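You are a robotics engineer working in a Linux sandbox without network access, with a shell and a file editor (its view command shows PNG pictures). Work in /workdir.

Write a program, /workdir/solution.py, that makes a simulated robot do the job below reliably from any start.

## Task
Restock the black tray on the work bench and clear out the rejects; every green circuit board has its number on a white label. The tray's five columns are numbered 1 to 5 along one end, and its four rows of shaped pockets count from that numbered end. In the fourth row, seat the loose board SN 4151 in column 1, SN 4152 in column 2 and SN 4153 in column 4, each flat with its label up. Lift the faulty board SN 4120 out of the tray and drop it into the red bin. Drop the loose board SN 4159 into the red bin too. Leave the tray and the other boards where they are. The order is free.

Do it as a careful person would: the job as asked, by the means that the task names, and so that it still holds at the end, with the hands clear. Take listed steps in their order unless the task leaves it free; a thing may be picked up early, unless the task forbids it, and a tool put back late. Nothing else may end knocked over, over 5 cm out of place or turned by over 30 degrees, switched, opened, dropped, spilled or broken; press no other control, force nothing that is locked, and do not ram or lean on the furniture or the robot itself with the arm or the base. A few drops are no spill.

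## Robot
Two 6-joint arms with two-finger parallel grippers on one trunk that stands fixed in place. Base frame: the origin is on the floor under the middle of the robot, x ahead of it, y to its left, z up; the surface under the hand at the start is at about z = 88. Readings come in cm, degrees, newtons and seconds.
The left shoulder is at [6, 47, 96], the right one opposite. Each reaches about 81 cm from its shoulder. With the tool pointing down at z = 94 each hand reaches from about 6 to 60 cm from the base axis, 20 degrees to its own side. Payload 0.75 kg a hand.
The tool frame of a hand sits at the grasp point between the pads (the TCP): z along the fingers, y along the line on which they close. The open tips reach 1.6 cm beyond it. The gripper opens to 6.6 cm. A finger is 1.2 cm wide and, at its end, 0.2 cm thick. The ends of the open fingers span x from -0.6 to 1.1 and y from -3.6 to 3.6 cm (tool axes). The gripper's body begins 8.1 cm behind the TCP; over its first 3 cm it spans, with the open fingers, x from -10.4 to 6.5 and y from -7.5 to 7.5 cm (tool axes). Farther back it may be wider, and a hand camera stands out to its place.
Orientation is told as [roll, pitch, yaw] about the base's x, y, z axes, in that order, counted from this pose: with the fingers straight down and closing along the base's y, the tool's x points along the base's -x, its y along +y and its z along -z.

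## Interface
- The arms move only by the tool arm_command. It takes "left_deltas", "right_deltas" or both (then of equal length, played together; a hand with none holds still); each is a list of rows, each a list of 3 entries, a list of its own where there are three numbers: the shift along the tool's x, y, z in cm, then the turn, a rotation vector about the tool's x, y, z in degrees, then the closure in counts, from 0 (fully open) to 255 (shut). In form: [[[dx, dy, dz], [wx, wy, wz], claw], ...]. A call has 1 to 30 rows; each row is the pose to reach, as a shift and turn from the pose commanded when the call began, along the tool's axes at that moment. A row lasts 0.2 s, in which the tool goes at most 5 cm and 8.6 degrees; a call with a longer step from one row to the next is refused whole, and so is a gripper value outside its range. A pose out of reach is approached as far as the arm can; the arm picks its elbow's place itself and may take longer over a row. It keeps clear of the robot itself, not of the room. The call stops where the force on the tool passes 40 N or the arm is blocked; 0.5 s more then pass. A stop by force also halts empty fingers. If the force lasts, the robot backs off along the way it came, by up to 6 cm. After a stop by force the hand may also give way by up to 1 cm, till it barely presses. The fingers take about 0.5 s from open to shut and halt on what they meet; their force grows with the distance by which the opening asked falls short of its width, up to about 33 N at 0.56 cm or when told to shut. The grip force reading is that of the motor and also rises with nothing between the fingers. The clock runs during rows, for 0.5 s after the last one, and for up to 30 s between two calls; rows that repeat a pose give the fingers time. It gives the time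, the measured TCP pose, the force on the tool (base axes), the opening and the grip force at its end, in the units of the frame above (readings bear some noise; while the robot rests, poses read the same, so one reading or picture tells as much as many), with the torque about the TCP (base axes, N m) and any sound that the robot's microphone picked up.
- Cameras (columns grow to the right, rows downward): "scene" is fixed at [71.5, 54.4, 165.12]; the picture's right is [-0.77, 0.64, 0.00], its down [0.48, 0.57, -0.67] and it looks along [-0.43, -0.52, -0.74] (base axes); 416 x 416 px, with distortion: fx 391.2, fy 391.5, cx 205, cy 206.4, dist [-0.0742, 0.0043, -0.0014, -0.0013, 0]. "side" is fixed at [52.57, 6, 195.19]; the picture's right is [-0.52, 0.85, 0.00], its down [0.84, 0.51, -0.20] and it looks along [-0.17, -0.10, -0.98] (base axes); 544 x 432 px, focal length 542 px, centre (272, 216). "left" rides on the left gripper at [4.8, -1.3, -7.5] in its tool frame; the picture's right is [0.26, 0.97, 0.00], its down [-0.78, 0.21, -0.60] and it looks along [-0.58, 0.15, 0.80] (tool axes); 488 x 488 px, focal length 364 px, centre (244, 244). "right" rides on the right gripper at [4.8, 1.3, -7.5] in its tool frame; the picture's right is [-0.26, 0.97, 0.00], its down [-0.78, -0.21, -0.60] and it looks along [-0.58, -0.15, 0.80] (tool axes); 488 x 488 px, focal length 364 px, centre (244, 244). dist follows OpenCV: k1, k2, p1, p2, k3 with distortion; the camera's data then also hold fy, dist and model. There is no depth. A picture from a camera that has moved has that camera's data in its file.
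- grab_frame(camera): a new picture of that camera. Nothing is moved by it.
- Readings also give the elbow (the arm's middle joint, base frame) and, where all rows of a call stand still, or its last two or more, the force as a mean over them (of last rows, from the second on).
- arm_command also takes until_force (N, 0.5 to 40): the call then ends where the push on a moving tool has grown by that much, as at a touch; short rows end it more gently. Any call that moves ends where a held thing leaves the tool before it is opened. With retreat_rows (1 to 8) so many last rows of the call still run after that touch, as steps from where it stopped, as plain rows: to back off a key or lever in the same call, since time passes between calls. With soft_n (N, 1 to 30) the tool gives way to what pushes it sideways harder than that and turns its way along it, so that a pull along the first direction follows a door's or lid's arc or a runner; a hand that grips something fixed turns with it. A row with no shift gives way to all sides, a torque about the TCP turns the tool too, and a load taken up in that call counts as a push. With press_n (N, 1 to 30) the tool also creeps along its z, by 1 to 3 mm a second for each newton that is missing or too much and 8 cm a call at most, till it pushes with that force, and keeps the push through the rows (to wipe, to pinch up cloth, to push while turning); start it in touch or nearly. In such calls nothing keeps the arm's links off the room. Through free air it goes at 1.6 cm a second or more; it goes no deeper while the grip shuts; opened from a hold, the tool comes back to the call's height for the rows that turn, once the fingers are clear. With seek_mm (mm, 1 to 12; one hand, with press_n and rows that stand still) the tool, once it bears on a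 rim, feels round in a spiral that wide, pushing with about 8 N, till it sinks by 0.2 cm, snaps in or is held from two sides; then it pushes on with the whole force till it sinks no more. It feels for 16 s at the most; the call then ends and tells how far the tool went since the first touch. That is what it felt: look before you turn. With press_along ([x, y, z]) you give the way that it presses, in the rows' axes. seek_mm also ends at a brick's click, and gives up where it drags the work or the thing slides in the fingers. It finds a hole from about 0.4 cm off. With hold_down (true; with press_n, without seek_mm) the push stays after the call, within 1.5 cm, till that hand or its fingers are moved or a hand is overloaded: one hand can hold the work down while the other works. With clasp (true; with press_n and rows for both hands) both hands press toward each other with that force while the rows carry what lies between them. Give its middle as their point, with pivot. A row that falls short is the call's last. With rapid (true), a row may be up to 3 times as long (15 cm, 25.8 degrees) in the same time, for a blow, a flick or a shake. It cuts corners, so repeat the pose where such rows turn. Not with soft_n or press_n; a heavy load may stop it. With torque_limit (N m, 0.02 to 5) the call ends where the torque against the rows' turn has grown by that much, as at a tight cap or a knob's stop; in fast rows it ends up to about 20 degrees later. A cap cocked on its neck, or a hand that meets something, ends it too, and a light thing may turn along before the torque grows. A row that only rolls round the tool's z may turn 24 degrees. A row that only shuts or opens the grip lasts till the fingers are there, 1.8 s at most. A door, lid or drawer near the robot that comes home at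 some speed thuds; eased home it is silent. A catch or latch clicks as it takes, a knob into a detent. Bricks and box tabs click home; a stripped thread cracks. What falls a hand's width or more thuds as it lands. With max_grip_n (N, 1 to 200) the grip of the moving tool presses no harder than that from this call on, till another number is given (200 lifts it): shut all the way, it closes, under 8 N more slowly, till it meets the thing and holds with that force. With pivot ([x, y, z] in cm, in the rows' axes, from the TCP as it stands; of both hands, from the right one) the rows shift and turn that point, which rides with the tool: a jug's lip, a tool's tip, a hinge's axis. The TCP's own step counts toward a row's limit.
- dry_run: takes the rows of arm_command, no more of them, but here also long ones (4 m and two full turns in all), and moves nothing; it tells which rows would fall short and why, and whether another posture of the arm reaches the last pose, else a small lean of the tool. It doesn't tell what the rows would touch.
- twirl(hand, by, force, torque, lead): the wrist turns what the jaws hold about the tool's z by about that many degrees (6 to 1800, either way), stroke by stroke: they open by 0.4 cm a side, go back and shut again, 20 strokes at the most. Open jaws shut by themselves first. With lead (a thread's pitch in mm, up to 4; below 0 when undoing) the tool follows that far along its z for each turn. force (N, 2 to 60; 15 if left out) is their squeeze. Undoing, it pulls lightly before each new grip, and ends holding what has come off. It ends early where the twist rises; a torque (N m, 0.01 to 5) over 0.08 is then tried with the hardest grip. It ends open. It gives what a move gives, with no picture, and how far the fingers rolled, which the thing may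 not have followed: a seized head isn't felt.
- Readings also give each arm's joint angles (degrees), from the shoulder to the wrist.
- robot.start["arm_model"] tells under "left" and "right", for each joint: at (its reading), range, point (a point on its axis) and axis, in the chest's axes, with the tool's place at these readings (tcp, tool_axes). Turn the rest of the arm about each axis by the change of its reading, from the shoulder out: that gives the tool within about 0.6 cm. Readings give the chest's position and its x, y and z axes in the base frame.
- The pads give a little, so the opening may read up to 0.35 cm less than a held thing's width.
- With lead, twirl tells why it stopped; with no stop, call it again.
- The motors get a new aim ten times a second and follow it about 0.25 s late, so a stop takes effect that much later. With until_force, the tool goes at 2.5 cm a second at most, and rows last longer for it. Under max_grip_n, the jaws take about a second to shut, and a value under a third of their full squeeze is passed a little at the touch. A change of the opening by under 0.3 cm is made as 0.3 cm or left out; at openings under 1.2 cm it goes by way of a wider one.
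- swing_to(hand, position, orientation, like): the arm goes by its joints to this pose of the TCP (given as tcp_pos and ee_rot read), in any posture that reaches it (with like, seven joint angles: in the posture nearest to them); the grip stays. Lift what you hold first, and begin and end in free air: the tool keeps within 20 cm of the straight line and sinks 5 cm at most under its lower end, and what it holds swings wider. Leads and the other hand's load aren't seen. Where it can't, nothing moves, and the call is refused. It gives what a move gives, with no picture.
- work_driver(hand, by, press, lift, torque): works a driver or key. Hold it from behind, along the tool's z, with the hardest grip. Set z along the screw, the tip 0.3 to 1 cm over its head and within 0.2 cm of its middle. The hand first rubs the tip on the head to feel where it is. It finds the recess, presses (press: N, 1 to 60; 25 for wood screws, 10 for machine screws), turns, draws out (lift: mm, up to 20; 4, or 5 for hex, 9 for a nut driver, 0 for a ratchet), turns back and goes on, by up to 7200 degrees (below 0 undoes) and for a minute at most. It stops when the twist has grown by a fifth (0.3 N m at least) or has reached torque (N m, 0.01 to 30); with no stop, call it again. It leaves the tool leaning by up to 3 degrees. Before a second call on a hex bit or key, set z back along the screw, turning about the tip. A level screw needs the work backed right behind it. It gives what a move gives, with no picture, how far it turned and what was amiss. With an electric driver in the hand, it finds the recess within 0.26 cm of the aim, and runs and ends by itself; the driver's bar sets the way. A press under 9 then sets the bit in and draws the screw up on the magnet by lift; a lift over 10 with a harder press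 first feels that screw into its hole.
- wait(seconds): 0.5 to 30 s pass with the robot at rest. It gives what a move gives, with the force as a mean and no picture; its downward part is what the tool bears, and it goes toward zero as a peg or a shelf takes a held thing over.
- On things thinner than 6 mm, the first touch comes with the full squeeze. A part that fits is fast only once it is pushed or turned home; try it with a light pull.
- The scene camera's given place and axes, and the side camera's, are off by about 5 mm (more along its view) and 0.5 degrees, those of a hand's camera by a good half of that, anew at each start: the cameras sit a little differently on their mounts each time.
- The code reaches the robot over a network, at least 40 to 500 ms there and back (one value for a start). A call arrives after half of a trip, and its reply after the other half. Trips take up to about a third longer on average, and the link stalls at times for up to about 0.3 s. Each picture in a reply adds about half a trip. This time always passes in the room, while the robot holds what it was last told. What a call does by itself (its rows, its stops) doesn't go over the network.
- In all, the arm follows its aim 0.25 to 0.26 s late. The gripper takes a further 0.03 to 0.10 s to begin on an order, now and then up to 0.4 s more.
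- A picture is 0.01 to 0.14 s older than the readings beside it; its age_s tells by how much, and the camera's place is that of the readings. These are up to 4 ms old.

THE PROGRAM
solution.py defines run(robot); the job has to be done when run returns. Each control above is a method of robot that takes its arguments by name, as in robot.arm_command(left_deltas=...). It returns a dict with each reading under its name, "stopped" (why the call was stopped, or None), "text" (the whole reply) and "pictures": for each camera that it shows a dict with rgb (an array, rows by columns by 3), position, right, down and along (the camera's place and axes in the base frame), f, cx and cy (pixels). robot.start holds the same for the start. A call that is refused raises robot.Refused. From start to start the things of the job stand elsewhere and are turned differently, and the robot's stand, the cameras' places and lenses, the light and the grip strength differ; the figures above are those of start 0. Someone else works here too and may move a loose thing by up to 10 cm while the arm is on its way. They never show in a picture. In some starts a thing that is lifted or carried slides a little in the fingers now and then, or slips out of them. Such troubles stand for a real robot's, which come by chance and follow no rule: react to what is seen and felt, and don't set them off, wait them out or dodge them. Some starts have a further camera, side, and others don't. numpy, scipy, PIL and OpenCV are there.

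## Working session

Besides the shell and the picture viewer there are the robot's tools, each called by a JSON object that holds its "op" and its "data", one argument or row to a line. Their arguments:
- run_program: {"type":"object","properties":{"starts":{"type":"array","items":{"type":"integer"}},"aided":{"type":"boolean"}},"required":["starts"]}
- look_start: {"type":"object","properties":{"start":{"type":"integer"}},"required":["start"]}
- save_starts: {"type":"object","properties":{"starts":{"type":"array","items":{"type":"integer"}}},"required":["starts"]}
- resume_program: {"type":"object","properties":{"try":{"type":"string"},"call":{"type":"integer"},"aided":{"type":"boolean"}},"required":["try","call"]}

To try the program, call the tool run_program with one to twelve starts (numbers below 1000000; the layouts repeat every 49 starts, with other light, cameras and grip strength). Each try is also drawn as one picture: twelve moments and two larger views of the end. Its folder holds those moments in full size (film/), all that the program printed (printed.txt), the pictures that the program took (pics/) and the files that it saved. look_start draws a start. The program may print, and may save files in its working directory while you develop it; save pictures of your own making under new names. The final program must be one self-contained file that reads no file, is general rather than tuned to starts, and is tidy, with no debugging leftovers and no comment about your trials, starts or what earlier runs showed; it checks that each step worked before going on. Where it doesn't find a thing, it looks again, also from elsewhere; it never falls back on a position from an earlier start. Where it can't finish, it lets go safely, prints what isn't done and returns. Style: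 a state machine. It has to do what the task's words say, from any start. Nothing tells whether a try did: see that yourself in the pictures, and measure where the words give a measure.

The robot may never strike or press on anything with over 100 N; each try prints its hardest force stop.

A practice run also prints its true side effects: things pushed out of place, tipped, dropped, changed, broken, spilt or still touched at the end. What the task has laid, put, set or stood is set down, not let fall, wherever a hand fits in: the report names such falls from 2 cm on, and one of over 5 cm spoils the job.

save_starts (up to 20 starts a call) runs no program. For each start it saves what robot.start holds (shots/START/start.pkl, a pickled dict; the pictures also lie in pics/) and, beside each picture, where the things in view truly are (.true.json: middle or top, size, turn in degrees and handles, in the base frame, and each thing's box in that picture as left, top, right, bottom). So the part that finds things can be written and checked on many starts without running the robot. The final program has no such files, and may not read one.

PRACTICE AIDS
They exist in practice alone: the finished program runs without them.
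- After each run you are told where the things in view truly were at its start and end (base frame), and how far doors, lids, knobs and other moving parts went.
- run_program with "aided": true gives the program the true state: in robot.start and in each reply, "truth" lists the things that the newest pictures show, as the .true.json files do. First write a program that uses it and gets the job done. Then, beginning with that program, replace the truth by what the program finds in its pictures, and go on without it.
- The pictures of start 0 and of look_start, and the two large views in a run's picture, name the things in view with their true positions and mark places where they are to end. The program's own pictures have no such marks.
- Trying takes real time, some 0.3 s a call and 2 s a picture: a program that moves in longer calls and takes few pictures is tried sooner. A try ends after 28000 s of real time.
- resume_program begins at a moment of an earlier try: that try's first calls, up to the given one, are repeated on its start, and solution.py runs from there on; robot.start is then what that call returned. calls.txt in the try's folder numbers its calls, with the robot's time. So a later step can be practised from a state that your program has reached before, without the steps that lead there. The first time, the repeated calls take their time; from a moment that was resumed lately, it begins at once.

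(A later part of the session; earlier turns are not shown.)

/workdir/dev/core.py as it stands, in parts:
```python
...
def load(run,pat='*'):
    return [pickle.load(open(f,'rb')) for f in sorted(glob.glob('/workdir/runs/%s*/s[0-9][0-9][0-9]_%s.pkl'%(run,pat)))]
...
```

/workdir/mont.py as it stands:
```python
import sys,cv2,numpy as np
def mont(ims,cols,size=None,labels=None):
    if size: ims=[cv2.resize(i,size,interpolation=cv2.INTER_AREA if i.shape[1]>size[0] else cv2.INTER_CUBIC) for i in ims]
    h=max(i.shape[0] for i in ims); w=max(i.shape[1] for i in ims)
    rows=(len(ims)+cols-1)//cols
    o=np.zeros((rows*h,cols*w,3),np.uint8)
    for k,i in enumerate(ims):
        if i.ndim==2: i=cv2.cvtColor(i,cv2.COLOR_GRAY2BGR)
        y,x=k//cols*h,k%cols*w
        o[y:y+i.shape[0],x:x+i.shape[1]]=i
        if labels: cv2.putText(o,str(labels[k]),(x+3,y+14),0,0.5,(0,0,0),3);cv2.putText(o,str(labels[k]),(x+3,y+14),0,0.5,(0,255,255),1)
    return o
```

{"op": "run_program", "data": {
  "starts": [95,131,127,103,107,209,116,177,137,117,126,174]
}}

```text
start 95: the program ran to its end; ended at 638 s after 289 calls; force stops 0; side effects: none; picture: runs/028_start95/film.png
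truly, at the start (base frame, cm): circuit board middle [50.8, -38.0, 88.7], turned 0.0 degrees; bench tray pocket D1 top [41.6, -16.7, 91.1], turned 90.0 degrees; circuit board middle [37.1, -39.5, 88.7], turned -123.0 degrees; bench tray pocket D2 top [41.6, -9.4, 91.1], turned 90.0 degrees; circuit board middle [51.0, 24.0, 88.7], turned 90.0 degrees; bench tray pocket D4 top [41.6, 5.3, 91.1], turned 90.0 degrees; circuit board middle [41.6, 12.7, 91.8], turned 90.0 degrees; rework bin middle [34.7, 33.6, 91.0], turned 17.0 degrees; circuit board middle [51.0, 33.0, 88.7], turned 90.0 degrees; circuit board middle [41.6, -2.0, 91.8], turned 90.0 degrees; circuit board middle [52.9, -9.4, 91.8], turned 90.0 degrees; circuit board middle [52.8, 12.7, 91.8], turned 90.0 degrees; circuit board middle [52.8, 5.4, 91.8], turned 90.0 degrees; bench tray middle [59.0, -2.0, 91.7], turned 90.0 degrees; tester power switch middle [59.7, 31.0, 96.6], turned to 0.0 degrees (shut 0.0, open 90.0); circuit board middle [64.0, -16.7, 91.8], turned 89.0 degrees
truly, at the end (base frame, cm): circuit board middle [41.5, -16.7, 91.8], turned 90.0 degrees; bench tray pocket D1 top [41.5, -16.7, 91.1], turned 90.0 degrees; circuit board middle [41.5, -9.4, 91.8], turned 90.0 degrees; bench tray pocket D2 top [41.5, -9.4, 91.1], turned 90.0 degrees; circuit board middle [41.6, 5.3, 91.8], turned 90.0 degrees; bench tray pocket D4 top [41.5, 5.3, 91.1], turned 90.0 degrees; circuit board middle [35.5, 33.7, 90.2], turned 108.0 degrees; rework bin middle [34.7, 33.6, 91.0], turned 17.0 degrees; circuit board middle [35.5, 33.6, 89.1], turned 109.0 degrees; white near button middle [34.4, -48.0, 90.4], slid to -0.0 (shut 0.0, open 0.4); black far button middle [34.4, -53.0, 90.4], slid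 to -0.0 (shut 0.0, open 0.4); drive switch middle [44.5, -48.5, 90.9], turned to 0.0 degrees (shut 0.0, open 90.0); clamp switch middle [44.5, -56.0, 90.9], turned to 0.0 degrees (shut 0.0, open 90.0); red stop button middle [35.5, -64.5, 91.8], slid to 0.0 (shut 0.0, open 0.7); green start button middle [59.5, 49.0, 96.1], slid to -0.0 (shut 0.0, open 0.4); tester power switch middle [59.7, 31.0, 96.6], turned to 0.0 degrees (shut 0.0, open 90.0)
truly, parts that move: tester power switch turns from 0 (shut) to 90 (open) degrees: 0 at the start, 0 to 0 on the way, 0 at the end; green start button slides from 0 (shut) to 4 (open) mm: -0 at the start, -0 to -0 on the way, -0 at the end; white near button slides from 0 (shut) to 4 (open) mm: -0 at the start, -0 to -0 on the way, -0 at the end; black far button slides from 0 (shut) to 4 (open) mm: -0 at the start, -0 to -0 on the way, -0 at the end; drive switch turns from 0 (shut) to 90 (open) degrees: 0 at the start, 0 to 0 on the way, 0 at the end; clamp switch turns from 0 (shut) to 90 (open) degrees: 0 at the start, 0 to 0 on the way, 0 at the end; red stop button slides from 0 (shut) to 7 (open) mm: 0 at the start, 0 to 0 on the way, 0 at the end
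The job is done.

start 131: the program ran to its end; ended at 579 s after 287 calls; force stops 0; side effects: none; picture: runs/028_start131/film.png
truly, at the start (base frame, cm): circuit board middle [45.6, -38.0, 88.7], turned 90.0 degrees; bench tray pocket D1 top [35.2, -26.7, 91.1], turned 90.0 degrees; circuit board middle [31.2, -47.3, 88.7], turned -16.0 degrees; bench tray pocket D2 top [35.2, -19.4, 91.1], turned 90.0 degrees; circuit board middle [44.6, 14.0, 88.7], turned 90.0 degrees; bench tray pocket D4 top [35.2, -4.7, 91.1], turned 90.0 degrees; circuit board middle [35.2, 2.7, 91.8], turned 90.0 degrees; rework bin middle [29.1, 20.2, 91.0], turned -177.0 degrees; circuit board middle [44.6, 23.0, 88.7], turned 90.0 degrees; circuit board middle [35.2, -12.0, 91.8], turned 90.0 degrees; green start button middle [54.5, 39.0, 96.1], slid to -0.0 (shut 0.0, open 0.4); circuit board middle [46.5, -19.4, 91.8], turned 90.0 degrees; circuit board middle [46.4, -4.6, 91.8], turned 90.0 degrees; bench tray middle [52.6, -12.0, 91.7], turned 90.0 degrees; circuit board middle [46.4, 2.7, 91.8], turned 90.0 degrees; tester power switch middle [54.7, 21.0, 96.6], turned to 0.0 degrees (shut 0.0, open 90.0)
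truly, at the end (base frame, cm): circuit board middle [35.2, -26.6, 91.8], turned 90.0 degrees; bench tray pocket D1 top [35.1, -26.7, 91.1], turned 90.0 degrees; circuit board middle [35.3, -19.2, 91.8], turned 89.0 degrees; bench tray pocket D2 top [35.1, -19.4, 91.1], turned 90.0 degrees; circuit board middle [35.3, -4.7, 91.8], turned 90.0 degrees; bench tray pocket D4 top [35.2, -4.7, 91.1], turned 90.0 degrees; circuit board middle [29.8, 20.2, 90.2], turned 92.0 degrees; rework bin middle [29.1, 20.2, 91.0], turned -177.0 degrees; circuit board middle [29.9, 20.1, 89.1], turned 93.0 degrees; white near button middle [29.4, -58.0, 90.4], slid to -0.0 (shut 0.0, open 0.4); drive switch middle [39.5, -58.5, 90.9], turned to 0.0 degrees (shut 0.0, open 90.0); green start button middle [54.5, 39.0, 96.1], slid to -0.0 (shut 0.0, open 0.4); black far button middle [29.4, -63.0, 90.4], slid to -0.0 (shut 0.0, open 0.4); clamp switch middle [39.5, -66.0, 90.9], turned to 0.0 degrees (shut 0.0, open 90.0); circuit board middle [46.4, -19.4, 91.8], turned 90.0 degrees; tester power switch middle [54.7, 21.0, 96.6], turned to 0.0 degrees (shut 0.0, open 90.0)
truly, parts that move: green start button slides from 0 (shut) to 4 (open) mm: -0 at the start, -0 to -0 on the way, -0 at the end; tester power switch turns from 0 (shut) to 90 (open) degrees: 0 at the start, 0 to 0 on the way, 0 at the end; white near button slides from 0 (shut) to 4 (open) mm: -0 at the start, -0 to -0 on the way, -0 at the end; drive switch turns from 0 (shut) to 90 (open) degrees: 0 at the start, 0 to 0 on the way, 0 at the end; black far button slides from 0 (shut) to 4 (open) mm: -0 at the start, -0 to -0 on the way, -0 at the end; clamp switch turns from 0 (shut) to 90 (open) degrees: 0 at the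 start, 0 to 0 on the way, 0 at the end
The job is done.

start 127: the program ran to its end; ended at 552 s after 283 calls; force stops 0; side effects: none; picture: runs/028_start127/film.png
truly, at the start (base frame, cm): circuit board middle [41.1, -26.6, 88.7], turned 78.0 degrees; bench tray pocket D1 top [37.6, -14.9, 91.1], turned 90.0 degrees; circuit board middle [46.5, -36.3, 88.7], turned 117.0 degrees; bench tray pocket D2 top [37.6, -7.6, 91.2], turned 90.0 degrees; circuit board middle [47.0, 25.8, 88.7], turned 90.0 degrees; bench tray pocket D4 top [37.6, 7.1, 91.3], turned 90.0 degrees; circuit board middle [37.6, 14.5, 92.0], turned 90.0 degrees; rework bin middle [34.5, 30.8, 91.0], turned -90.0 degrees; circuit board middle [47.0, 34.8, 88.7], turned 90.0 degrees; circuit board middle [37.6, -0.2, 91.9], turned 90.0 degrees; circuit board middle [48.9, -7.6, 91.9], turned 90.0 degrees; circuit board middle [48.8, 14.5, 92.0], turned 90.0 degrees; circuit board middle [48.8, 7.1, 92.0], turned 90.0 degrees; bench tray middle [55.0, -0.2, 91.9], turned 90.0 degrees; circuit board middle [60.0, -14.9, 91.8], turned 89.0 degrees; circuit board middle [60.0, -0.2, 91.9], turned 90.0 degrees
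truly, at the end (base frame, cm): circuit board middle [37.7, -14.8, 91.8], turned 90.0 degrees; bench tray pocket D1 top [37.5, -14.9, 91.1], turned 90.0 degrees; circuit board middle [37.5, -7.6, 91.9], turned 90.0 degrees; bench tray pocket D2 top [37.5, -7.6, 91.2], turned 90.0 degrees; circuit board middle [37.5, 7.1, 92.0], turned 90.0 degrees; bench tray pocket D4 top [37.5, 7.1, 91.3], turned 90.0 degrees; circuit board middle [34.8, 31.1, 90.3], turned 179.0 degrees; rework bin middle [34.5, 30.8, 91.0], turned -90.0 degrees; circuit board middle [34.4, 29.3, 89.1], turned 1.0 degrees; white near button middle [34.4, -53.0, 90.4], slid to -0.0 (shut 0.0, open 0.4); drive switch middle [44.5, -53.5, 90.9], turned to 0.0 degrees (shut 0.0, open 90.0); black far button middle [34.4, -58.0, 90.4], slid to -0.0 (shut 0.0, open 0.4); clamp switch middle [44.5, -61.0, 90.9], turned to 0.0 degrees (shut 0.0, open 90.0); green start button middle [59.5, 44.0, 96.1], slid to -0.0 (shut 0.0, open 0.4); red stop button middle [35.5, -69.5, 91.8], slid to 0.0 (shut 0.0, open 0.7); tester power switch middle [59.7, 26.0, 96.6], turned to 0.0 degrees (shut 0.0, open 90.0)
truly, parts that move: green start button slides from 0 (shut) to 4 (open) mm: -0 at the start, -0 to -0 on the way, -0 at the end; tester power switch turns from 0 (shut) to 90 (open) degrees: 0 at the start, 0 to 0 on the way, 0 at the end; white near button slides from 0 (shut) to 4 (open) mm: -0 at the start, -0 to -0 on the way, -0 at the end; drive switch turns from 0 (shut) to 90 (open) degrees: 0 at the start, 0 to 0 on the way, 0 at the end; black far button slides from 0 (shut) to 4 (open) mm: -0 at the start, -0 to -0 on the way, -0 at the end; clamp switch turns from 0 (shut) to 90 (open) degrees: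 0 at the start, 0 to 0 on the way, 0 at the end; red stop button slides from 0 (shut) to 7 (open) mm: 0 at the start, 0 to 0 on the way, 0 at the end
The job is done.

start 103: the program ran to its end; ended at 750 s after 319 calls; force stops 0; side effects: none; picture: runs/028_start103/film.png
truly, at the start (base frame, cm): circuit board middle [47.1, -28.5, 88.7], turned -36.0 degrees; bench tray pocket D1 top [32.6, -14.9, 91.1], turned 90.0 degrees; circuit board middle [29.0, -35.2, 88.7], turned -105.0 degrees; bench tray pocket D2 top [32.6, -7.6, 91.2], turned 90.0 degrees; circuit board middle [42.0, 26.1, 88.7], turned 90.0 degrees; bench tray pocket D4 top [32.6, 7.1, 91.3], turned 90.0 degrees; circuit board middle [32.6, 14.6, 92.0], turned 90.0 degrees; rework bin middle [28.8, 31.7, 91.0], turned -101.0 degrees; circuit board middle [42.0, 35.1, 88.7], turned 90.0 degrees; circuit board middle [32.6, -0.1, 91.9], turned 89.0 degrees; circuit board middle [43.8, -7.4, 91.9], turned 90.0 degrees; circuit board middle [43.8, 14.6, 92.0], turned 90.0 degrees; circuit board middle [43.8, 7.2, 92.0], turned 90.0 degrees; bench tray middle [50.0, -0.3, 91.9], turned 90.0 degrees; circuit board middle [55.0, -0.1, 91.9], turned 90.0 degrees; circuit board middle [55.0, -14.7, 91.8], turned 89.0 degrees
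truly, at the end (base frame, cm): circuit board middle [32.6, -15.0, 91.8], turned 90.0 degrees; bench tray pocket D1 top [32.5, -15.0, 91.1], turned 90.0 degrees; circuit board middle [32.6, -7.5, 91.9], turned 89.0 degrees; bench tray pocket D2 top [32.5, -7.6, 91.2], turned 90.0 degrees; circuit board middle [32.6, 7.2, 92.0], turned 90.0 degrees; bench tray pocket D4 top [32.5, 7.1, 91.3], turned 90.0 degrees; circuit board middle [29.0, 32.0, 90.3], turned 171.0 degrees; rework bin middle [28.8, 31.7, 91.0], turned -101.0 degrees; circuit board middle [29.9, 31.2, 89.1], turned -13.0 degrees; white near button middle [29.4, -53.0, 90.4], slid to -0.0 (shut 0.0, open 0.4); drive switch middle [39.5, -53.5, 90.9], turned to 0.0 degrees (shut 0.0, open 90.0); black far button middle [29.4, -58.0, 90.4], slid to -0.0 (shut 0.0, open 0.4); green start button middle [54.5, 44.0, 96.1], slid to -0.0 (shut 0.0, open 0.4); clamp switch middle [39.5, -61.0, 90.9], turned to 0.0 degrees (shut 0.0, open 90.0); tester power switch middle [54.7, 26.0, 96.6], turned to 0.0 degrees (shut 0.0, open 90.0); red stop button middle [30.5, -69.5, 91.8], slid to 0.0 (shut 0.0, open 0.7)
truly, parts that move: green start button slides from 0 (shut) to 4 (open) mm: -0 at the start, -0 to -0 on the way, -0 at the end; tester power switch turns from 0 (shut) to 90 (open) degrees: 0 at the start, 0 to 0 on the way, 0 at the end; white near button slides from 0 (shut) to 4 (open) mm: -0 at the start, -0 to -0 on the way, -0 at the end; drive switch turns from 0 (shut) to 90 (open) degrees: 0 at the start, 0 to 0 on the way, 0 at the end; black far button slides from 0 (shut) to 4 (open) mm: -0 at the start, -0 to -0 on the way, -0 at the end; clamp switch turns from 0 (shut) to 90 (open) degrees: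 0 at the start, 0 to 0 on the way, 0 at the end; red stop button slides from 0 (shut) to 7 (open) mm: 0 at the start, 0 to 0 on the way, 0 at the end
Setback in take: the board is out of sight
Setback in release: the board is not seen to be seated
The job is done.

start 107: the program ran to its end; ended at 610 s after 293 calls; force stops 0; side effects: none; picture: runs/028_start107/film.png
truly, at the start (base frame, cm): circuit board middle [43.0, -30.6, 88.7], turned 90.0 degrees; bench tray pocket D1 top [32.6, -19.3, 91.1], turned 90.0 degrees; circuit board middle [30.8, -40.5, 88.7], turned 92.0 degrees; bench tray pocket D2 top [32.6, -12.0, 91.1], turned 90.0 degrees; circuit board middle [42.0, 21.4, 88.7], turned 90.0 degrees; bench tray pocket D4 top [32.6, 2.7, 91.1], turned 90.0 degrees; circuit board middle [32.6, 10.1, 91.8], turned 90.0 degrees; rework bin middle [29.5, 26.4, 91.0], turned -90.0 degrees; circuit board middle [42.0, 30.4, 88.7], turned 90.0 degrees; circuit board middle [32.6, -4.6, 91.8], turned 90.0 degrees; circuit board middle [43.8, -12.0, 91.8], turned 90.0 degrees; circuit board middle [43.8, 10.1, 91.8], turned 90.0 degrees; circuit board middle [43.8, 2.8, 91.8], turned 90.0 degrees; bench tray middle [50.0, -4.6, 91.7], turned 90.0 degrees; circuit board middle [55.0, -4.6, 91.8], turned 90.0 degrees; circuit board middle [55.0, 10.1, 91.8], turned 90.0 degrees
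truly, at the end (base frame, cm): circuit board middle [32.6, -19.2, 91.8], turned 89.0 degrees; bench tray pocket D1 top [32.6, -19.3, 91.1], turned 90.0 degrees; circuit board middle [32.6, -12.0, 91.8], turned 90.0 degrees; bench tray pocket D2 top [32.6, -12.0, 91.1], turned 90.0 degrees; circuit board middle [32.7, 2.7, 91.8], turned 90.0 degrees; bench tray pocket D4 top [32.6, 2.7, 91.1], turned 90.0 degrees; circuit board middle [29.4, 27.0, 90.3], turned -180.0 degrees; rework bin middle [29.5, 26.4, 91.0], turned -90.0 degrees; circuit board middle [29.5, 25.4, 89.1], turned 1.0 degrees; white near button middle [29.4, -53.0, 90.4], slid to -0.0 (shut 0.0, open 0.4); drive switch middle [39.5, -53.5, 90.9], turned to 0.0 degrees (shut 0.0, open 90.0); black far button middle [29.4, -58.0, 90.4], slid to -0.0 (shut 0.0, open 0.4); green start button middle [54.5, 44.0, 96.1], slid to -0.0 (shut 0.0, open 0.4); clamp switch middle [39.5, -61.0, 90.9], turned to 0.0 degrees (shut 0.0, open 90.0); tester power switch middle [54.7, 26.0, 96.6], turned to 0.0 degrees (shut 0.0, open 90.0); circuit board middle [43.8, -12.0, 91.8], turned 90.0 degrees
truly, parts that move: green start button slides from 0 (shut) to 4 (open) mm: -0 at the start, -0 to -0 on the way, -0 at the end; tester power switch turns from 0 (shut) to 90 (open) degrees: 0 at the start, 0 to 0 on the way, 0 at the end; white near button slides from 0 (shut) to 4 (open) mm: -0 at the start, -0 to -0 on the way, -0 at the end; drive switch turns from 0 (shut) to 90 (open) degrees: 0 at the start, 0 to 0 on the way, 0 at the end; black far button slides from 0 (shut) to 4 (open) mm: -0 at the start, -0 to -0 on the way, -0 at the end; clamp switch turns from 0 (shut) to 90 (open) degrees: 0 at the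 start, 0 to 0 on the way, 0 at the end; red stop button slides from 0 (shut) to 7 (open) mm: 0 at the start, 0 to 0 on the way, 0 at the end
Setback in lift: the left arm was stopped: stopped in row 7 (left hand): the held thing left the tool; the commanded pose is now the measured one
The job is done.

start 209: the program ran to its end; ended at 637 s after 277 calls; force stops 0; side effects: none; picture: runs/028_start209/film.png
truly, at the start (base frame, cm): circuit board middle [43.0, -29.6, 88.7], turned 90.0 degrees; bench tray pocket D1 top [32.6, -18.3, 91.1], turned 90.0 degrees; circuit board middle [43.0, -39.3, 88.7], turned 110.0 degrees; bench tray pocket D2 top [32.6, -11.0, 91.1], turned 90.0 degrees; circuit board middle [42.0, 22.4, 88.7], turned 90.0 degrees; bench tray pocket D4 top [32.6, 3.7, 91.1], turned 90.0 degrees; circuit board middle [32.6, 11.1, 91.8], turned 90.0 degrees; rework bin middle [28.7, 30.4, 91.0], turned -77.0 degrees; circuit board middle [42.0, 31.4, 88.7], turned 90.0 degrees; circuit board middle [32.6, -3.6, 91.8], turned 90.0 degrees; circuit board middle [43.8, 11.1, 91.8], turned 90.0 degrees; circuit board middle [43.8, 3.8, 91.8], turned 90.0 degrees; circuit board middle [43.8, -11.0, 91.8], turned 90.0 degrees; circuit board middle [55.0, 11.1, 91.8], turned 90.0 degrees; bench tray middle [50.0, -3.6, 91.7], turned 90.0 degrees; circuit board middle [55.0, 3.8, 91.8], turned 90.0 degrees
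truly, at the end (base frame, cm): circuit board middle [32.6, -18.3, 91.8], turned 90.0 degrees; bench tray pocket D1 top [32.6, -18.3, 91.1], turned 90.0 degrees; circuit board middle [32.6, -10.9, 91.8], turned 90.0 degrees; bench tray pocket D2 top [32.6, -11.0, 91.1], turned 90.0 degrees; circuit board middle [32.7, 3.6, 91.8], turned 90.0 degrees; bench tray pocket D4 top [32.6, 3.7, 91.1], turned 90.0 degrees; circuit board middle [28.8, 30.8, 90.2], turned -167.0 degrees; rework bin middle [28.7, 30.4, 91.0], turned -77.0 degrees; circuit board middle [28.8, 29.4, 89.1], turned 12.0 degrees; white near button middle [29.4, -53.0, 90.4], slid to -0.0 (shut 0.0, open 0.4); drive switch middle [39.5, -53.5, 90.9], turned to 0.0 degrees (shut 0.0, open 90.0); black far button middle [29.4, -58.0, 90.4], slid to -0.0 (shut 0.0, open 0.4); green start button middle [54.5, 44.0, 96.1], slid to -0.0 (shut 0.0, open 0.4); clamp switch middle [39.5, -61.0, 90.9], turned to 0.0 degrees (shut 0.0, open 90.0); tester power switch middle [54.7, 26.0, 96.6], turned to 0.0 degrees (shut 0.0, open 90.0); red stop button middle [30.5, -69.5, 91.8], slid to 0.0 (shut 0.0, open 0.7)
truly, parts that move: tester power switch turns from 0 (shut) to 90 (open) degrees: 0 at the start, 0 to 0 on the way, 0 at the end; green start button slides from 0 (shut) to 4 (open) mm: -0 at the start, -0 to -0 on the way, -0 at the end; white near button slides from 0 (shut) to 4 (open) mm: -0 at the start, -0 to -0 on the way, -0 at the end; drive switch turns from 0 (shut) to 90 (open) degrees: 0 at the start, 0 to 0 on the way, 0 at the end; black far button slides from 0 (shut) to 4 (open) mm: -0 at the start, -0 to -0 on the way, -0 at the end; clamp switch turns from 0 (shut) to 90 (open) degrees: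 0 at the start, 0 to 0 on the way, 0 at the end; red stop button slides from 0 (shut) to 7 (open) mm: 0 at the start, 0 to 0 on the way, 0 at the end
The job is done.

start 116: the program ran to its end; ended at 602 s after 262 calls; force stops 0; side effects: none; picture: runs/028_start116/film.png
truly, at the start (base frame, cm): circuit board middle [40.0, -33.0, 88.7], turned 85.0 degrees; bench tray pocket D1 top [36.0, -21.7, 91.1], turned 90.0 degrees; circuit board middle [44.8, -43.0, 88.7], turned -56.0 degrees; bench tray pocket D2 top [36.0, -14.4, 91.1], turned 90.0 degrees; circuit board middle [45.4, 19.0, 88.7], turned 90.0 degrees; bench tray pocket D4 top [36.0, 0.3, 91.1], turned 90.0 degrees; circuit board middle [36.0, 7.7, 91.8], turned 90.0 degrees; rework bin middle [29.5, 29.8, 91.0], turned 176.0 degrees; circuit board middle [45.4, 28.0, 88.7], turned 90.0 degrees; circuit board middle [36.0, -7.0, 91.8], turned 90.0 degrees; circuit board middle [47.2, 7.7, 91.8], turned 90.0 degrees; circuit board middle [47.2, 0.4, 91.8], turned 90.0 degrees; circuit board middle [47.3, -14.4, 91.8], turned 90.0 degrees; bench tray middle [53.4, -7.0, 91.7], turned 90.0 degrees; circuit board middle [58.4, 7.7, 91.8], turned 90.0 degrees; tester power switch middle [54.7, 26.0, 96.6], turned to 0.0 degrees (shut 0.0, open 90.0)
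truly, at the end (base frame, cm): circuit board middle [35.9, -21.7, 91.8], turned 90.0 degrees; bench tray pocket D1 top [35.9, -21.7, 91.1], turned 90.0 degrees; circuit board middle [35.9, -14.3, 91.8], turned 90.0 degrees; bench tray pocket D2 top [35.9, -14.4, 91.1], turned 90.0 degrees; circuit board middle [36.0, 0.3, 91.8], turned 90.0 degrees; bench tray pocket D4 top [35.9, 0.3, 91.1], turned 90.0 degrees; circuit board middle [30.3, 29.8, 90.2], turned 86.0 degrees; rework bin middle [29.5, 29.8, 91.0], turned 176.0 degrees; circuit board middle [30.1, 29.6, 89.1], turned 89.0 degrees; white near button middle [29.4, -53.0, 90.4], slid to -0.0 (shut 0.0, open 0.4); drive switch middle [39.5, -53.5, 90.9], turned to 0.0 degrees (shut 0.0, open 90.0); green start button middle [54.5, 44.0, 96.1], slid to -0.0 (shut 0.0, open 0.4); black far button middle [29.4, -58.0, 90.4], slid to -0.0 (shut 0.0, open 0.4); clamp switch middle [39.5, -61.0, 90.9], turned to 0.0 degrees (shut 0.0, open 90.0); tester power switch middle [54.7, 26.0, 96.6], turned to 0.0 degrees (shut 0.0, open 90.0); red stop button middle [30.5, -69.5, 91.8], slid to 0.0 (shut 0.0, open 0.7)
truly, parts that move: tester power switch turns from 0 (shut) to 90 (open) degrees: 0 at the start, 0 to 0 on the way, 0 at the end; green start button slides from 0 (shut) to 4 (open) mm: -0 at the start, -0 to -0 on the way, -0 at the end; white near button slides from 0 (shut) to 4 (open) mm: -0 at the start, -0 to -0 on the way, -0 at the end; drive switch turns from 0 (shut) to 90 (open) degrees: 0 at the start, 0 to 0 on the way, 0 at the end; black far button slides from 0 (shut) to 4 (open) mm: -0 at the start, -0 to -0 on the way, -0 at the end; clamp switch turns from 0 (shut) to 90 (open) degrees: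 0 at the start, 0 to 0 on the way, 0 at the end; red stop button slides from 0 (shut) to 7 (open) mm: 0 at the start, 0 to 0 on the way, 0 at the end
The job is done.

start 177: the program ran to its end; ended at 648 s after 275 calls; force stops 0; side effects: none; picture: runs/028_start177/film.png
truly, at the start (base frame, cm): circuit board middle [43.0, -33.8, 88.7], turned 90.0 degrees; bench tray pocket D1 top [32.6, -22.5, 91.1], turned 90.0 degrees; circuit board middle [42.0, -47.7, 88.7], turned -154.0 degrees; bench tray pocket D2 top [32.6, -15.2, 91.1], turned 90.0 degrees; circuit board middle [42.0, 18.2, 88.7], turned 90.0 degrees; bench tray pocket D4 top [32.6, -0.5, 91.1], turned 90.0 degrees; circuit board middle [32.6, 6.9, 91.8], turned 90.0 degrees; rework bin middle [29.5, 23.2, 91.0], turned -90.0 degrees; circuit board middle [42.0, 27.2, 88.7], turned 90.0 degrees; circuit board middle [43.8, 6.9, 91.8], turned 90.0 degrees; circuit board middle [32.6, -7.8, 91.8], turned 90.0 degrees; circuit board middle [43.8, -0.4, 91.8], turned 90.0 degrees; circuit board middle [43.8, -15.2, 91.8], turned 90.0 degrees; circuit board middle [55.0, 6.9, 91.8], turned 90.0 degrees; bench tray middle [50.0, -7.8, 91.7], turned 90.0 degrees; circuit board middle [55.0, -0.4, 91.8], turned 90.0 degrees
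truly, at the end (base frame, cm): circuit board middle [32.6, -22.5, 91.8], turned 90.0 degrees; bench tray pocket D1 top [32.6, -22.5, 91.1], turned 90.0 degrees; circuit board middle [32.7, -15.1, 91.8], turned 90.0 degrees; bench tray pocket D2 top [32.6, -15.2, 91.1], turned 90.0 degrees; circuit board middle [32.7, -0.5, 91.8], turned 90.0 degrees; bench tray pocket D4 top [32.6, -0.5, 91.1], turned 90.0 degrees; circuit board middle [32.0, 24.4, 89.9], turned 176.0 degrees; rework bin middle [29.5, 23.2, 91.0], turned -90.0 degrees; circuit board middle [29.4, 22.1, 89.1], turned -3.0 degrees; white near button middle [29.4, -58.0, 90.4], slid to -0.0 (shut 0.0, open 0.4); green start button middle [54.5, 39.0, 96.1], slid to -0.0 (shut 0.0, open 0.4); drive switch middle [39.5, -58.5, 90.9], turned to 0.0 degrees (shut 0.0, open 90.0); black far button middle [29.4, -63.0, 90.4], slid to -0.0 (shut 0.0, open 0.4); clamp switch middle [39.5, -66.0, 90.9], turned to 0.0 degrees (shut 0.0, open 90.0); tester power switch middle [54.7, 21.0, 96.6], turned to 0.0 degrees (shut 0.0, open 90.0); circuit board middle [43.8, -15.2, 91.8], turned 90.0 degrees
truly, parts that move: tester power switch turns from 0 (shut) to 90 (open) degrees: 0 at the start, 0 to 0 on the way, 0 at the end; green start button slides from 0 (shut) to 4 (open) mm: -0 at the start, -0 to -0 on the way, -0 at the end; white near button slides from 0 (shut) to 4 (open) mm: -0 at the start, -0 to -0 on the way, -0 at the end; drive switch turns from 0 (shut) to 90 (open) degrees: 0 at the start, 0 to 0 on the way, 0 at the end; black far button slides from 0 (shut) to 4 (open) mm: -0 at the start, -0 to -0 on the way, -0 at the end; clamp switch turns from 0 (shut) to 90 (open) degrees: 0 at the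 start, 0 to 0 on the way, 0 at the end; red stop button slides from 0 (shut) to 7 (open) mm: 0 at the start, 0 to 0 on the way, 0 at the end
Setback in drop: the left arm was stopped: stopped in row 8 (left hand): the held thing left the tool; the commanded pose is now the measured one
The job is done.

start 137: the program ran to its end; ended at 598 s after 301 calls; force stops 0; side effects: none; picture: runs/028_start137/film.png
truly, at the start (base frame, cm): circuit board middle [42.2, -36.3, 88.7], turned 73.0 degrees; bench tray pocket D1 top [32.6, -19.2, 91.1], turned 90.0 degrees; circuit board middle [32.2, -34.0, 88.7], turned 172.0 degrees; bench tray pocket D2 top [32.6, -11.9, 91.1], turned 90.0 degrees; circuit board middle [42.0, 21.5, 88.7], turned 90.0 degrees; bench tray pocket D4 top [32.6, 2.8, 91.1], turned 90.0 degrees; circuit board middle [32.6, 10.2, 91.8], turned 90.0 degrees; rework bin middle [27.9, 30.7, 91.0], turned 84.0 degrees; circuit board middle [42.0, 30.5, 88.7], turned 90.0 degrees; circuit board middle [32.6, -4.5, 91.8], turned 90.0 degrees; circuit board middle [43.8, -11.9, 91.8], turned 90.0 degrees; circuit board middle [43.8, 10.2, 91.8], turned 90.0 degrees; circuit board middle [43.8, 2.9, 91.8], turned 90.0 degrees; circuit board middle [55.0, -19.2, 91.8], turned 89.0 degrees; bench tray middle [50.0, -4.5, 91.7], turned 90.0 degrees; circuit board middle [55.0, -4.5, 91.8], turned 90.0 degrees
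truly, at the end (base frame, cm): circuit board middle [32.6, -19.1, 91.8], turned 90.0 degrees; bench tray pocket D1 top [32.5, -19.2, 91.1], turned 90.0 degrees; circuit board middle [32.7, -11.9, 91.8], turned 90.0 degrees; bench tray pocket D2 top [32.5, -11.9, 91.1], turned 90.0 degrees; circuit board middle [32.6, 2.9, 91.8], turned 89.0 degrees; bench tray pocket D4 top [32.5, 2.8, 91.1], turned 90.0 degrees; circuit board middle [28.1, 30.9, 90.2], turned 173.0 degrees; rework bin middle [27.9, 30.7, 91.0], turned 84.0 degrees; circuit board middle [28.0, 29.5, 89.1], turned -5.0 degrees; white near button middle [29.4, -48.0, 90.4], slid to -0.0 (shut 0.0, open 0.4); drive switch middle [39.5, -48.5, 90.9], turned to 0.0 degrees (shut 0.0, open 90.0); black far button middle [29.4, -53.0, 90.4], slid to -0.0 (shut 0.0, open 0.4); clamp switch middle [39.5, -56.0, 90.9], turned to 0.0 degrees (shut 0.0, open 90.0); green start button middle [54.5, 49.0, 96.1], slid to -0.0 (shut 0.0, open 0.4); tester power switch middle [54.7, 31.0, 96.6], turned to 0.0 degrees (shut 0.0, open 90.0); red stop button middle [30.5, -64.5, 91.8], slid to 0.0 (shut 0.0, open 0.7)
truly, parts that move: green start button slides from 0 (shut) to 4 (open) mm: -0 at the start, -0 to -0 on the way, -0 at the end; tester power switch turns from 0 (shut) to 90 (open) degrees: 0 at the start, 0 to 0 on the way, 0 at the end; white near button slides from 0 (shut) to 4 (open) mm: -0 at the start, -0 to -0 on the way, -0 at the end; drive switch turns from 0 (shut) to 90 (open) degrees: 0 at the start, 0 to 0 on the way, 0 at the end; black far button slides from 0 (shut) to 4 (open) mm: -0 at the start, -0 to -0 on the way, -0 at the end; clamp switch turns from 0 (shut) to 90 (open) degrees: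 0 at the start, 0 to 0 on the way, 0 at the end; red stop button slides from 0 (shut) to 7 (open) mm: 0 at the start, 0 to 0 on the way, 0 at the end
Setback in carry_to_pocket: the right arm was stopped: stopped in row 14 (right hand): the held thing left the tool; the commanded pose is now the measured one
The job is done.

start 117: the program ran to its end; ended at 603 s after 280 calls; force stops 0; side effects: none; picture: runs/028_start117/film.png
truly, at the start (base frame, cm): circuit board middle [50.9, -36.6, 88.7], turned -86.0 degrees; bench tray pocket D1 top [37.6, -23.9, 91.1], turned 90.0 degrees; circuit board middle [39.3, -37.8, 88.7], turned -142.0 degrees; bench tray pocket D2 top [37.6, -16.6, 91.1], turned 90.0 degrees; circuit board middle [47.0, 16.8, 88.7], turned 90.0 degrees; bench tray pocket D4 top [37.6, -1.9, 91.1], turned 90.0 degrees; circuit board middle [37.6, 5.5, 91.8], turned 90.0 degrees; rework bin middle [34.5, 21.8, 91.0], turned -90.0 degrees; circuit board middle [47.0, 25.8, 88.7], turned 90.0 degrees; circuit board middle [37.6, -9.2, 91.8], turned 90.0 degrees; circuit board middle [48.9, -16.6, 91.8], turned 90.0 degrees; circuit board middle [48.8, 5.5, 91.8], turned 90.0 degrees; circuit board middle [48.8, -1.8, 91.8], turned 90.0 degrees; bench tray middle [55.0, -9.2, 91.7], turned 90.0 degrees; circuit board middle [60.0, -23.9, 91.8], turned 89.0 degrees; circuit board middle [60.0, 5.5, 91.8], turned 90.0 degrees
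truly, at the end (base frame, cm): circuit board middle [37.5, -23.9, 91.8], turned 90.0 degrees; bench tray pocket D1 top [37.5, -23.9, 91.1], turned 90.0 degrees; circuit board middle [37.5, -16.5, 91.8], turned 90.0 degrees; bench tray pocket D2 top [37.5, -16.5, 91.1], turned 90.0 degrees; circuit board middle [37.7, -1.9, 91.8], turned 90.0 degrees; bench tray pocket D4 top [37.5, -1.8, 91.1], turned 90.0 degrees; circuit board middle [34.5, 22.4, 90.2], turned 179.0 degrees; rework bin middle [34.5, 21.8, 91.0], turned -90.0 degrees; circuit board middle [34.7, 20.9, 89.1], turned -3.0 degrees; white near button middle [34.4, -53.0, 90.4], slid to -0.0 (shut 0.0, open 0.4); black far button middle [34.4, -58.0, 90.4], slid to -0.0 (shut 0.0, open 0.4); drive switch middle [44.5, -53.5, 90.9], turned to 0.0 degrees (shut 0.0, open 90.0); clamp switch middle [44.5, -61.0, 90.9], turned to 0.0 degrees (shut 0.0, open 90.0); green start button middle [59.5, 44.0, 96.1], slid to -0.0 (shut 0.0, open 0.4); circuit board middle [48.7, -16.6, 91.8], turned 90.0 degrees; tester power switch middle [59.7, 26.0, 96.6], turned to 0.0 degrees (shut 0.0, open 90.0)
truly, parts that move: tester power switch turns from 0 (shut) to 90 (open) degrees: 0 at the start, 0 to 0 on the way, 0 at the end; green start button slides from 0 (shut) to 4 (open) mm: -0 at the start, -0 to -0 on the way, -0 at the end; white near button slides from 0 (shut) to 4 (open) mm: -0 at the start, -0 to -0 on the way, -0 at the end; black far button slides from 0 (shut) to 4 (open) mm: -0 at the start, -0 to -0 on the way, -0 at the end; drive switch turns from 0 (shut) to 90 (open) degrees: 0 at the start, 0 to 0 on the way, 0 at the end; clamp switch turns from 0 (shut) to 90 (open) degrees: 0 at the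 start, 0 to 0 on the way, 0 at the end
The job is done.

start 126: the program ran to its end; ended at 704 s after 319 calls; force stops 0; side effects: none; picture: runs/028_start126/film.png
truly, at the start (base frame, cm): circuit board middle [32.6, -30.1, 88.7], turned -95.0 degrees; bench tray pocket D1 top [32.6, -18.0, 91.1], turned 90.0 degrees; circuit board middle [43.4, -42.4, 88.7], turned -172.0 degrees; bench tray pocket D2 top [32.6, -10.7, 91.1], turned 90.0 degrees; circuit board middle [42.0, 22.7, 88.7], turned 90.0 degrees; bench tray pocket D4 top [32.6, 4.0, 91.1], turned 90.0 degrees; circuit board middle [32.6, 11.4, 91.8], turned 90.0 degrees; rework bin middle [28.0, 29.6, 91.0], turned 99.0 degrees; circuit board middle [42.0, 31.7, 88.7], turned 90.0 degrees; circuit board middle [32.6, -3.3, 91.8], turned 90.0 degrees; circuit board middle [43.8, -10.7, 91.8], turned 90.0 degrees; circuit board middle [43.8, 11.4, 91.8], turned 90.0 degrees; circuit board middle [43.8, 4.1, 91.8], turned 90.0 degrees; circuit board middle [55.0, -18.0, 91.8], turned 89.0 degrees; bench tray middle [50.0, -3.3, 91.7], turned 90.0 degrees; circuit board middle [55.0, -3.3, 91.8], turned 90.0 degrees
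truly, at the end (base frame, cm): circuit board middle [32.7, -18.1, 91.8], turned 90.0 degrees; bench tray pocket D1 top [32.6, -18.0, 91.1], turned 90.0 degrees; circuit board middle [32.7, -10.7, 91.8], turned 90.0 degrees; bench tray pocket D2 top [32.6, -10.7, 91.1], turned 90.0 degrees; circuit board middle [32.7, 4.0, 91.8], turned 90.0 degrees; bench tray pocket D4 top [32.6, 4.0, 91.1], turned 90.0 degrees; circuit board middle [27.8, 30.1, 90.3], turned -172.0 degrees; rework bin middle [28.0, 29.6, 91.0], turned 99.0 degrees; circuit board middle [28.2, 28.5, 89.1], turned 8.0 degrees; white near button middle [29.4, -53.0, 90.4], slid to -0.0 (shut 0.0, open 0.4); drive switch middle [39.5, -53.5, 90.9], turned to 0.0 degrees (shut 0.0, open 90.0); black far button middle [29.4, -58.0, 90.4], slid to -0.0 (shut 0.0, open 0.4); green start button middle [54.5, 44.0, 96.1], slid to -0.0 (shut 0.0, open 0.4); clamp switch middle [39.5, -61.0, 90.9], turned to 0.0 degrees (shut 0.0, open 90.0); tester power switch middle [54.7, 26.0, 96.6], turned to 0.0 degrees (shut 0.0, open 90.0); red stop button middle [30.5, -69.5, 91.8], slid to 0.0 (shut 0.0, open 0.7)
truly, parts that move: green start button slides from 0 (shut) to 4 (open) mm: -0 at the start, -0 to -0 on the way, -0 at the end; tester power switch turns from 0 (shut) to 90 (open) degrees: 0 at the start, 0 to 0 on the way, 0 at the end; white near button slides from 0 (shut) to 4 (open) mm: -0 at the start, -0 to -0 on the way, -0 at the end; drive switch turns from 0 (shut) to 90 (open) degrees: 0 at the start, 0 to 0 on the way, 0 at the end; black far button slides from 0 (shut) to 4 (open) mm: -0 at the start, -0 to -0 on the way, -0 at the end; clamp switch turns from 0 (shut) to 90 (open) degrees: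 0 at the start, 0 to 0 on the way, 0 at the end; red stop button slides from 0 (shut) to 7 (open) mm: 0 at the start, 0 to 0 on the way, 0 at the end
Setback in take: the board is out of sight
Setback in take: a finger has met something
The job is done.

start 174: the program ran to its end; ended at 678 s after 276 calls; force stops 0; side effects: none; picture: runs/028_start174/film.png
truly, at the start (base frame, cm): circuit board middle [52.9, -32.5, 88.7], turned 18.0 degrees; bench tray pocket D1 top [37.6, -16.9, 91.1], turned 90.0 degrees; circuit board middle [39.5, -40.5, 88.7], turned 120.0 degrees; bench tray pocket D2 top [37.6, -9.6, 91.1], turned 90.0 degrees; circuit board middle [47.0, 23.8, 88.7], turned 90.0 degrees; bench tray pocket D4 top [37.6, 5.1, 91.1], turned 90.0 degrees; circuit board middle [37.6, 12.5, 91.8], turned 90.0 degrees; rework bin middle [34.5, 28.8, 91.0], turned -90.0 degrees; circuit board middle [47.0, 32.8, 88.7], turned 90.0 degrees; circuit board middle [37.6, -2.2, 91.8], turned 90.0 degrees; circuit board middle [48.9, -9.6, 91.8], turned 90.0 degrees; circuit board middle [48.8, 12.5, 91.8], turned 90.0 degrees; circuit board middle [48.8, 5.2, 91.8], turned 90.0 degrees; bench tray middle [55.0, -2.2, 91.7], turned 90.0 degrees; circuit board middle [60.0, 12.5, 91.8], turned 90.0 degrees; circuit board middle [60.0, -2.2, 91.8], turned 90.0 degrees
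truly, at the end (base frame, cm): circuit board middle [37.6, -16.8, 91.8], turned 90.0 degrees; bench tray pocket D1 top [37.5, -16.9, 91.1], turned 90.0 degrees; circuit board middle [37.6, -9.6, 91.8], turned 90.0 degrees; bench tray pocket D2 top [37.5, -9.6, 91.1], turned 90.0 degrees; circuit board middle [37.6, 5.1, 91.8], turned 90.0 degrees; bench tray pocket D4 top [37.5, 5.1, 91.1], turned 90.0 degrees; circuit board middle [35.9, 29.3, 90.0], turned 173.0 degrees; rework bin middle [34.5, 28.8, 91.0], turned -90.0 degrees; circuit board middle [33.9, 27.7, 89.1], turned 0.0 degrees; white near button middle [34.4, -53.0, 90.4], slid to -0.0 (shut 0.0, open 0.4); drive switch middle [44.5, -53.5, 90.9], turned to 0.0 degrees (shut 0.0, open 90.0); black far button middle [34.4, -58.0, 90.4], slid to -0.0 (shut 0.0, open 0.4); clamp switch middle [44.5, -61.0, 90.9], turned to 0.0 degrees (shut 0.0, open 90.0); green start button middle [59.5, 44.0, 96.1], slid to -0.0 (shut 0.0, open 0.4); red stop button middle [35.5, -69.5, 91.8], slid to 0.0 (shut 0.0, open 0.7); tester power switch middle [59.7, 26.0, 96.6], turned to 0.0 degrees (shut 0.0, open 90.0)
truly, parts that move: green start button slides from 0 (shut) to 4 (open) mm: -0 at the start, -0 to -0 on the way, -0 at the end; tester power switch turns from 0 (shut) to 90 (open) degrees: 0 at the start, 0 to 0 on the way, 0 at the end; white near button slides from 0 (shut) to 4 (open) mm: -0 at the start, -0 to -0 on the way, -0 at the end; drive switch turns from 0 (shut) to 90 (open) degrees: 0 at the start, 0 to 0 on the way, 0 at the end; black far button slides from 0 (shut) to 4 (open) mm: -0 at the start, -0 to -0 on the way, -0 at the end; clamp switch turns from 0 (shut) to 90 (open) degrees: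 0 at the start, 0 to 0 on the way, 0 at the end; red stop button slides from 0 (shut) to 7 (open) mm: 0 at the start, 0 to 0 on the way, 0 at the end
The job is done.
```

```bash
cd /workdir; python3 - <<'E'
import glob,cv2,json,os,numpy as np
from mont import mont
ims=[];lab=[]
for s in [95,131,127,103,107,209,116,177,137,117,126,174]:
    fs=sorted(glob.glob(f'runs/028_start{s}/pics/*.png'))[-3:]
    for f in fs:
        ims.append(cv2.imread(f)[:300]); lab.append(f'{s} {os.path.basename(f)[:-4]}')
cv2.imwrite('v/end28.png',mont(ims,6,(300,184),lab))
for s in (103,126):
    print(s)
    for f in sorted(glob.glob(f'runs/028_start{s}/pics/*.json'))[22:]:
        if 'true' in f: continue
        d=json.load(open(f)); print(os.path.basename(f)[:5],*[round(x,1) for x in d['position']],end=' | ')
    print()
E
```

```text
103
067_l 28.2 10.2 107.0 | 071_l 37.4 29.5 107.2 | 074_l 37.4 29.5 101.1 | 084_l 37.4 29.5 99.3 | 086_l 37.5 29.4 98.3 | 089_l 37.6 29.2 100.0 | 093_l 28.4 10.7 108.3 | 096_l 28.5 10.4 105.1 | 103_l 28.5 10.4 103.7 | 106_l 28.5 10.4 102.6 | 108_l 28.4 10.6 101.8 | 112_l 28.5 10.6 107.1 | 117_l 40.0 33.8 107.8 | 121_l 31.2 29.9 121.2 | 123_l 35.7 32.8 107.9 | 128_l 35.6 32.8 101.5 | 130_l 36.0 32.7 99.7 | 136_l 35.8 32.7 98.6 | 140_l 35.8 32.7 100.4 | 145_l 28.3 38.4 107.8 | 151_l 28.3 38.6 107.1 | 157_r 44.6 -28.3 107.7 | 163_r 33.6 -16.5 111.0 | 165_r 31.1 -8.8 105.2 | 171_r 52.3 -31.4 105.2 | 175_r 52.5 -31.3 98.8 | 180_r 44.6 -28.5 108.2 | 186_r 48.9 -31.1 116.5 | 192_r 35.7 -27.9 107.9 | 198_r 33.8 -16.6 111.3 | 200_r 31.5 -8.1 104.6 | 206_r 44.3 -30.6 104.5 | 211_r 44.1 -30.3 98.1 | 213_r 44.4 -30.3 96.4 | 220_r 44.6 -30.5 95.0 | 223_r 44.4 -30.6 96.5 | 230_r 30.7 -7.7 104.5 | 232_r 30.3 -7.4 101.8 | 235_r 30.1 -7.6 100.3 | 237_r 30.1 -7.6 99.3 | 240_r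 30.0 -7.7 98.6 | 244_r 29.9 -7.9 104.2 | 251_r 27.6 -33.2 107.8 | 255_r 33.9 -9.0 110.9 | 257_r 30.4 -3.8 106.8 | 262_r 29.7 -39.3 106.6 | 265_r 29.8 -39.1 100.5 | 267_r 30.1 -38.9 98.7 | 268_r 30.1 -38.9 98.7 | 275_r 30.3 -38.8 97.9 | 278_r 30.0 -38.8 99.9 | 284_r 29.6 -4.1 107.5 | 287_r 29.9 -4.2 104.6 | 294_r 29.9 -4.2 103.4 | 299_r 29.8 -4.3 103.2 | 301_r 29.8 -4.4 102.0 | 303_r 29.8 -4.5 101.4 | 307_r 29.7 -4.5 107.2 | 310_r 33.7 -16.4 108.5 | 312_r 52.9 -4.6 108.3 | 320_l 31.1 13.5 107.9 | 323_l 31.4 30.1 121.3 | 326_l 28.4 18.5 107.2 | 329_l 28.6 18.3 104.5 | 335_l 28.7 18.4 102.7 | 338_l 28.9 18.3 101.5 | 341_l 29.0 18.3 103.2 | 345_l 24.7 28.9 108.0 | 350_l 24.6 28.7 107.2 | 355_r 33.3 -16.3 107.5 | 359_r 33.8 -8.9 108.4 | 365_l 29.9 8.6 108.2 | 
126
068_l 27.4 9.3 110.1 | 071_l 29.4 8.5 107.2 | 073_l 38.9 27.3 106.8 | 077_l 39.0 27.2 100.3 | 080_l 39.2 27.0 98.6 | 083_l 39.3 27.0 97.7 | 086_l 39.2 27.0 99.5 | 090_l 29.1 8.3 107.4 | 093_l 28.4 8.4 104.0 | 095_l 28.4 8.4 102.4 | 098_l 28.4 8.4 101.3 | 100_l 28.4 8.5 100.8 | 104_l 28.3 8.6 106.7 | 108_l 41.0 29.9 108.2 | 112_l 30.6 28.1 120.0 | 116_l 37.9 35.9 106.7 | 119_l 38.0 35.7 100.7 | 125_l 41.3 30.0 108.2 | 127_l 40.8 29.4 115.8 | 130_l 40.2 23.5 108.3 | 133_l 30.3 28.0 119.9 | 137_l 38.2 27.1 108.3 | 140_l 38.3 27.2 101.6 | 145_l 38.2 27.4 99.8 | 146_l 38.2 27.4 99.8 | 149_l 38.3 27.3 98.7 | 152_l 38.2 27.3 100.3 | 157_l 29.5 33.0 108.8 | 162_l 29.7 33.2 108.0 | 170_r 31.5 -29.4 108.1 | 174_r 33.9 -20.1 111.6 | 177_r 30.3 -15.1 107.1 | 181_r 34.4 -34.3 106.8 | 185_r 34.4 -34.5 100.5 | 192_r 34.9 -34.3 98.8 | 195_r 34.9 -34.3 98.9 | 198_r 34.4 -34.4 97.7 | 202_r 34.0 -34.4 99.6 | 207_r 30.4 -15.0 107.9 | 211_r 30.7 -15.0 104.6 | 218_r 30.6 -15.1 103.0 | 220_r 30.7 -14.9 102.0 | 222_r 30.9 -14.9 101.6 | 227_r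 30.8 -15.2 107.3 | 231_r 44.8 -41.7 108.5 | 234_r 33.9 -12.6 111.5 | 237_r 30.4 -7.6 107.2 | 240_r 40.0 -45.5 106.9 | 243_r 40.5 -45.6 100.7 | 245_r 40.0 -45.5 98.9 | 253_r 40.1 -45.3 97.8 | 256_r 40.0 -45.7 99.2 | 260_r 30.5 -7.5 107.7 | 262_r 30.8 -7.5 104.7 | 270_r 31.0 -7.6 103.2 | 273_r 30.9 -7.8 103.1 | 276_r 30.8 -7.9 101.9 | 278_r 30.8 -8.0 101.4 | 282_r 30.7 -8.2 107.5 | 285_r 34.2 -5.5 109.2 | 288_r 45.3 -12.7 109.0 | 290_r 53.6 -7.3 109.4 | 297_l 31.6 9.8 108.0 | 303_l 30.2 28.3 120.0 | 306_l 29.5 15.0 107.4 | 309_l 29.3 15.3 103.8 | 313_l 29.3 15.6 102.0 | 317_l 29.1 16.0 101.2 | 322_l 31.8 10.0 108.3 | 325_l 30.4 28.3 119.9 | 328_l 29.1 15.3 107.1 | 332_l 29.4 15.4 103.8 | 335_l 29.4 15.5 101.9 | 337_l 29.4 15.6 100.8 | 340_l 29.4 15.6 102.5 | 344_l 24.8 26.5 107.2 | 350_l 24.8 26.0 106.5 | 354_r 33.9 -19.7 108.3 | 358_r 34.0 -12.3 108.7 | 365_l 28.8 7.8 107.6 | 
```

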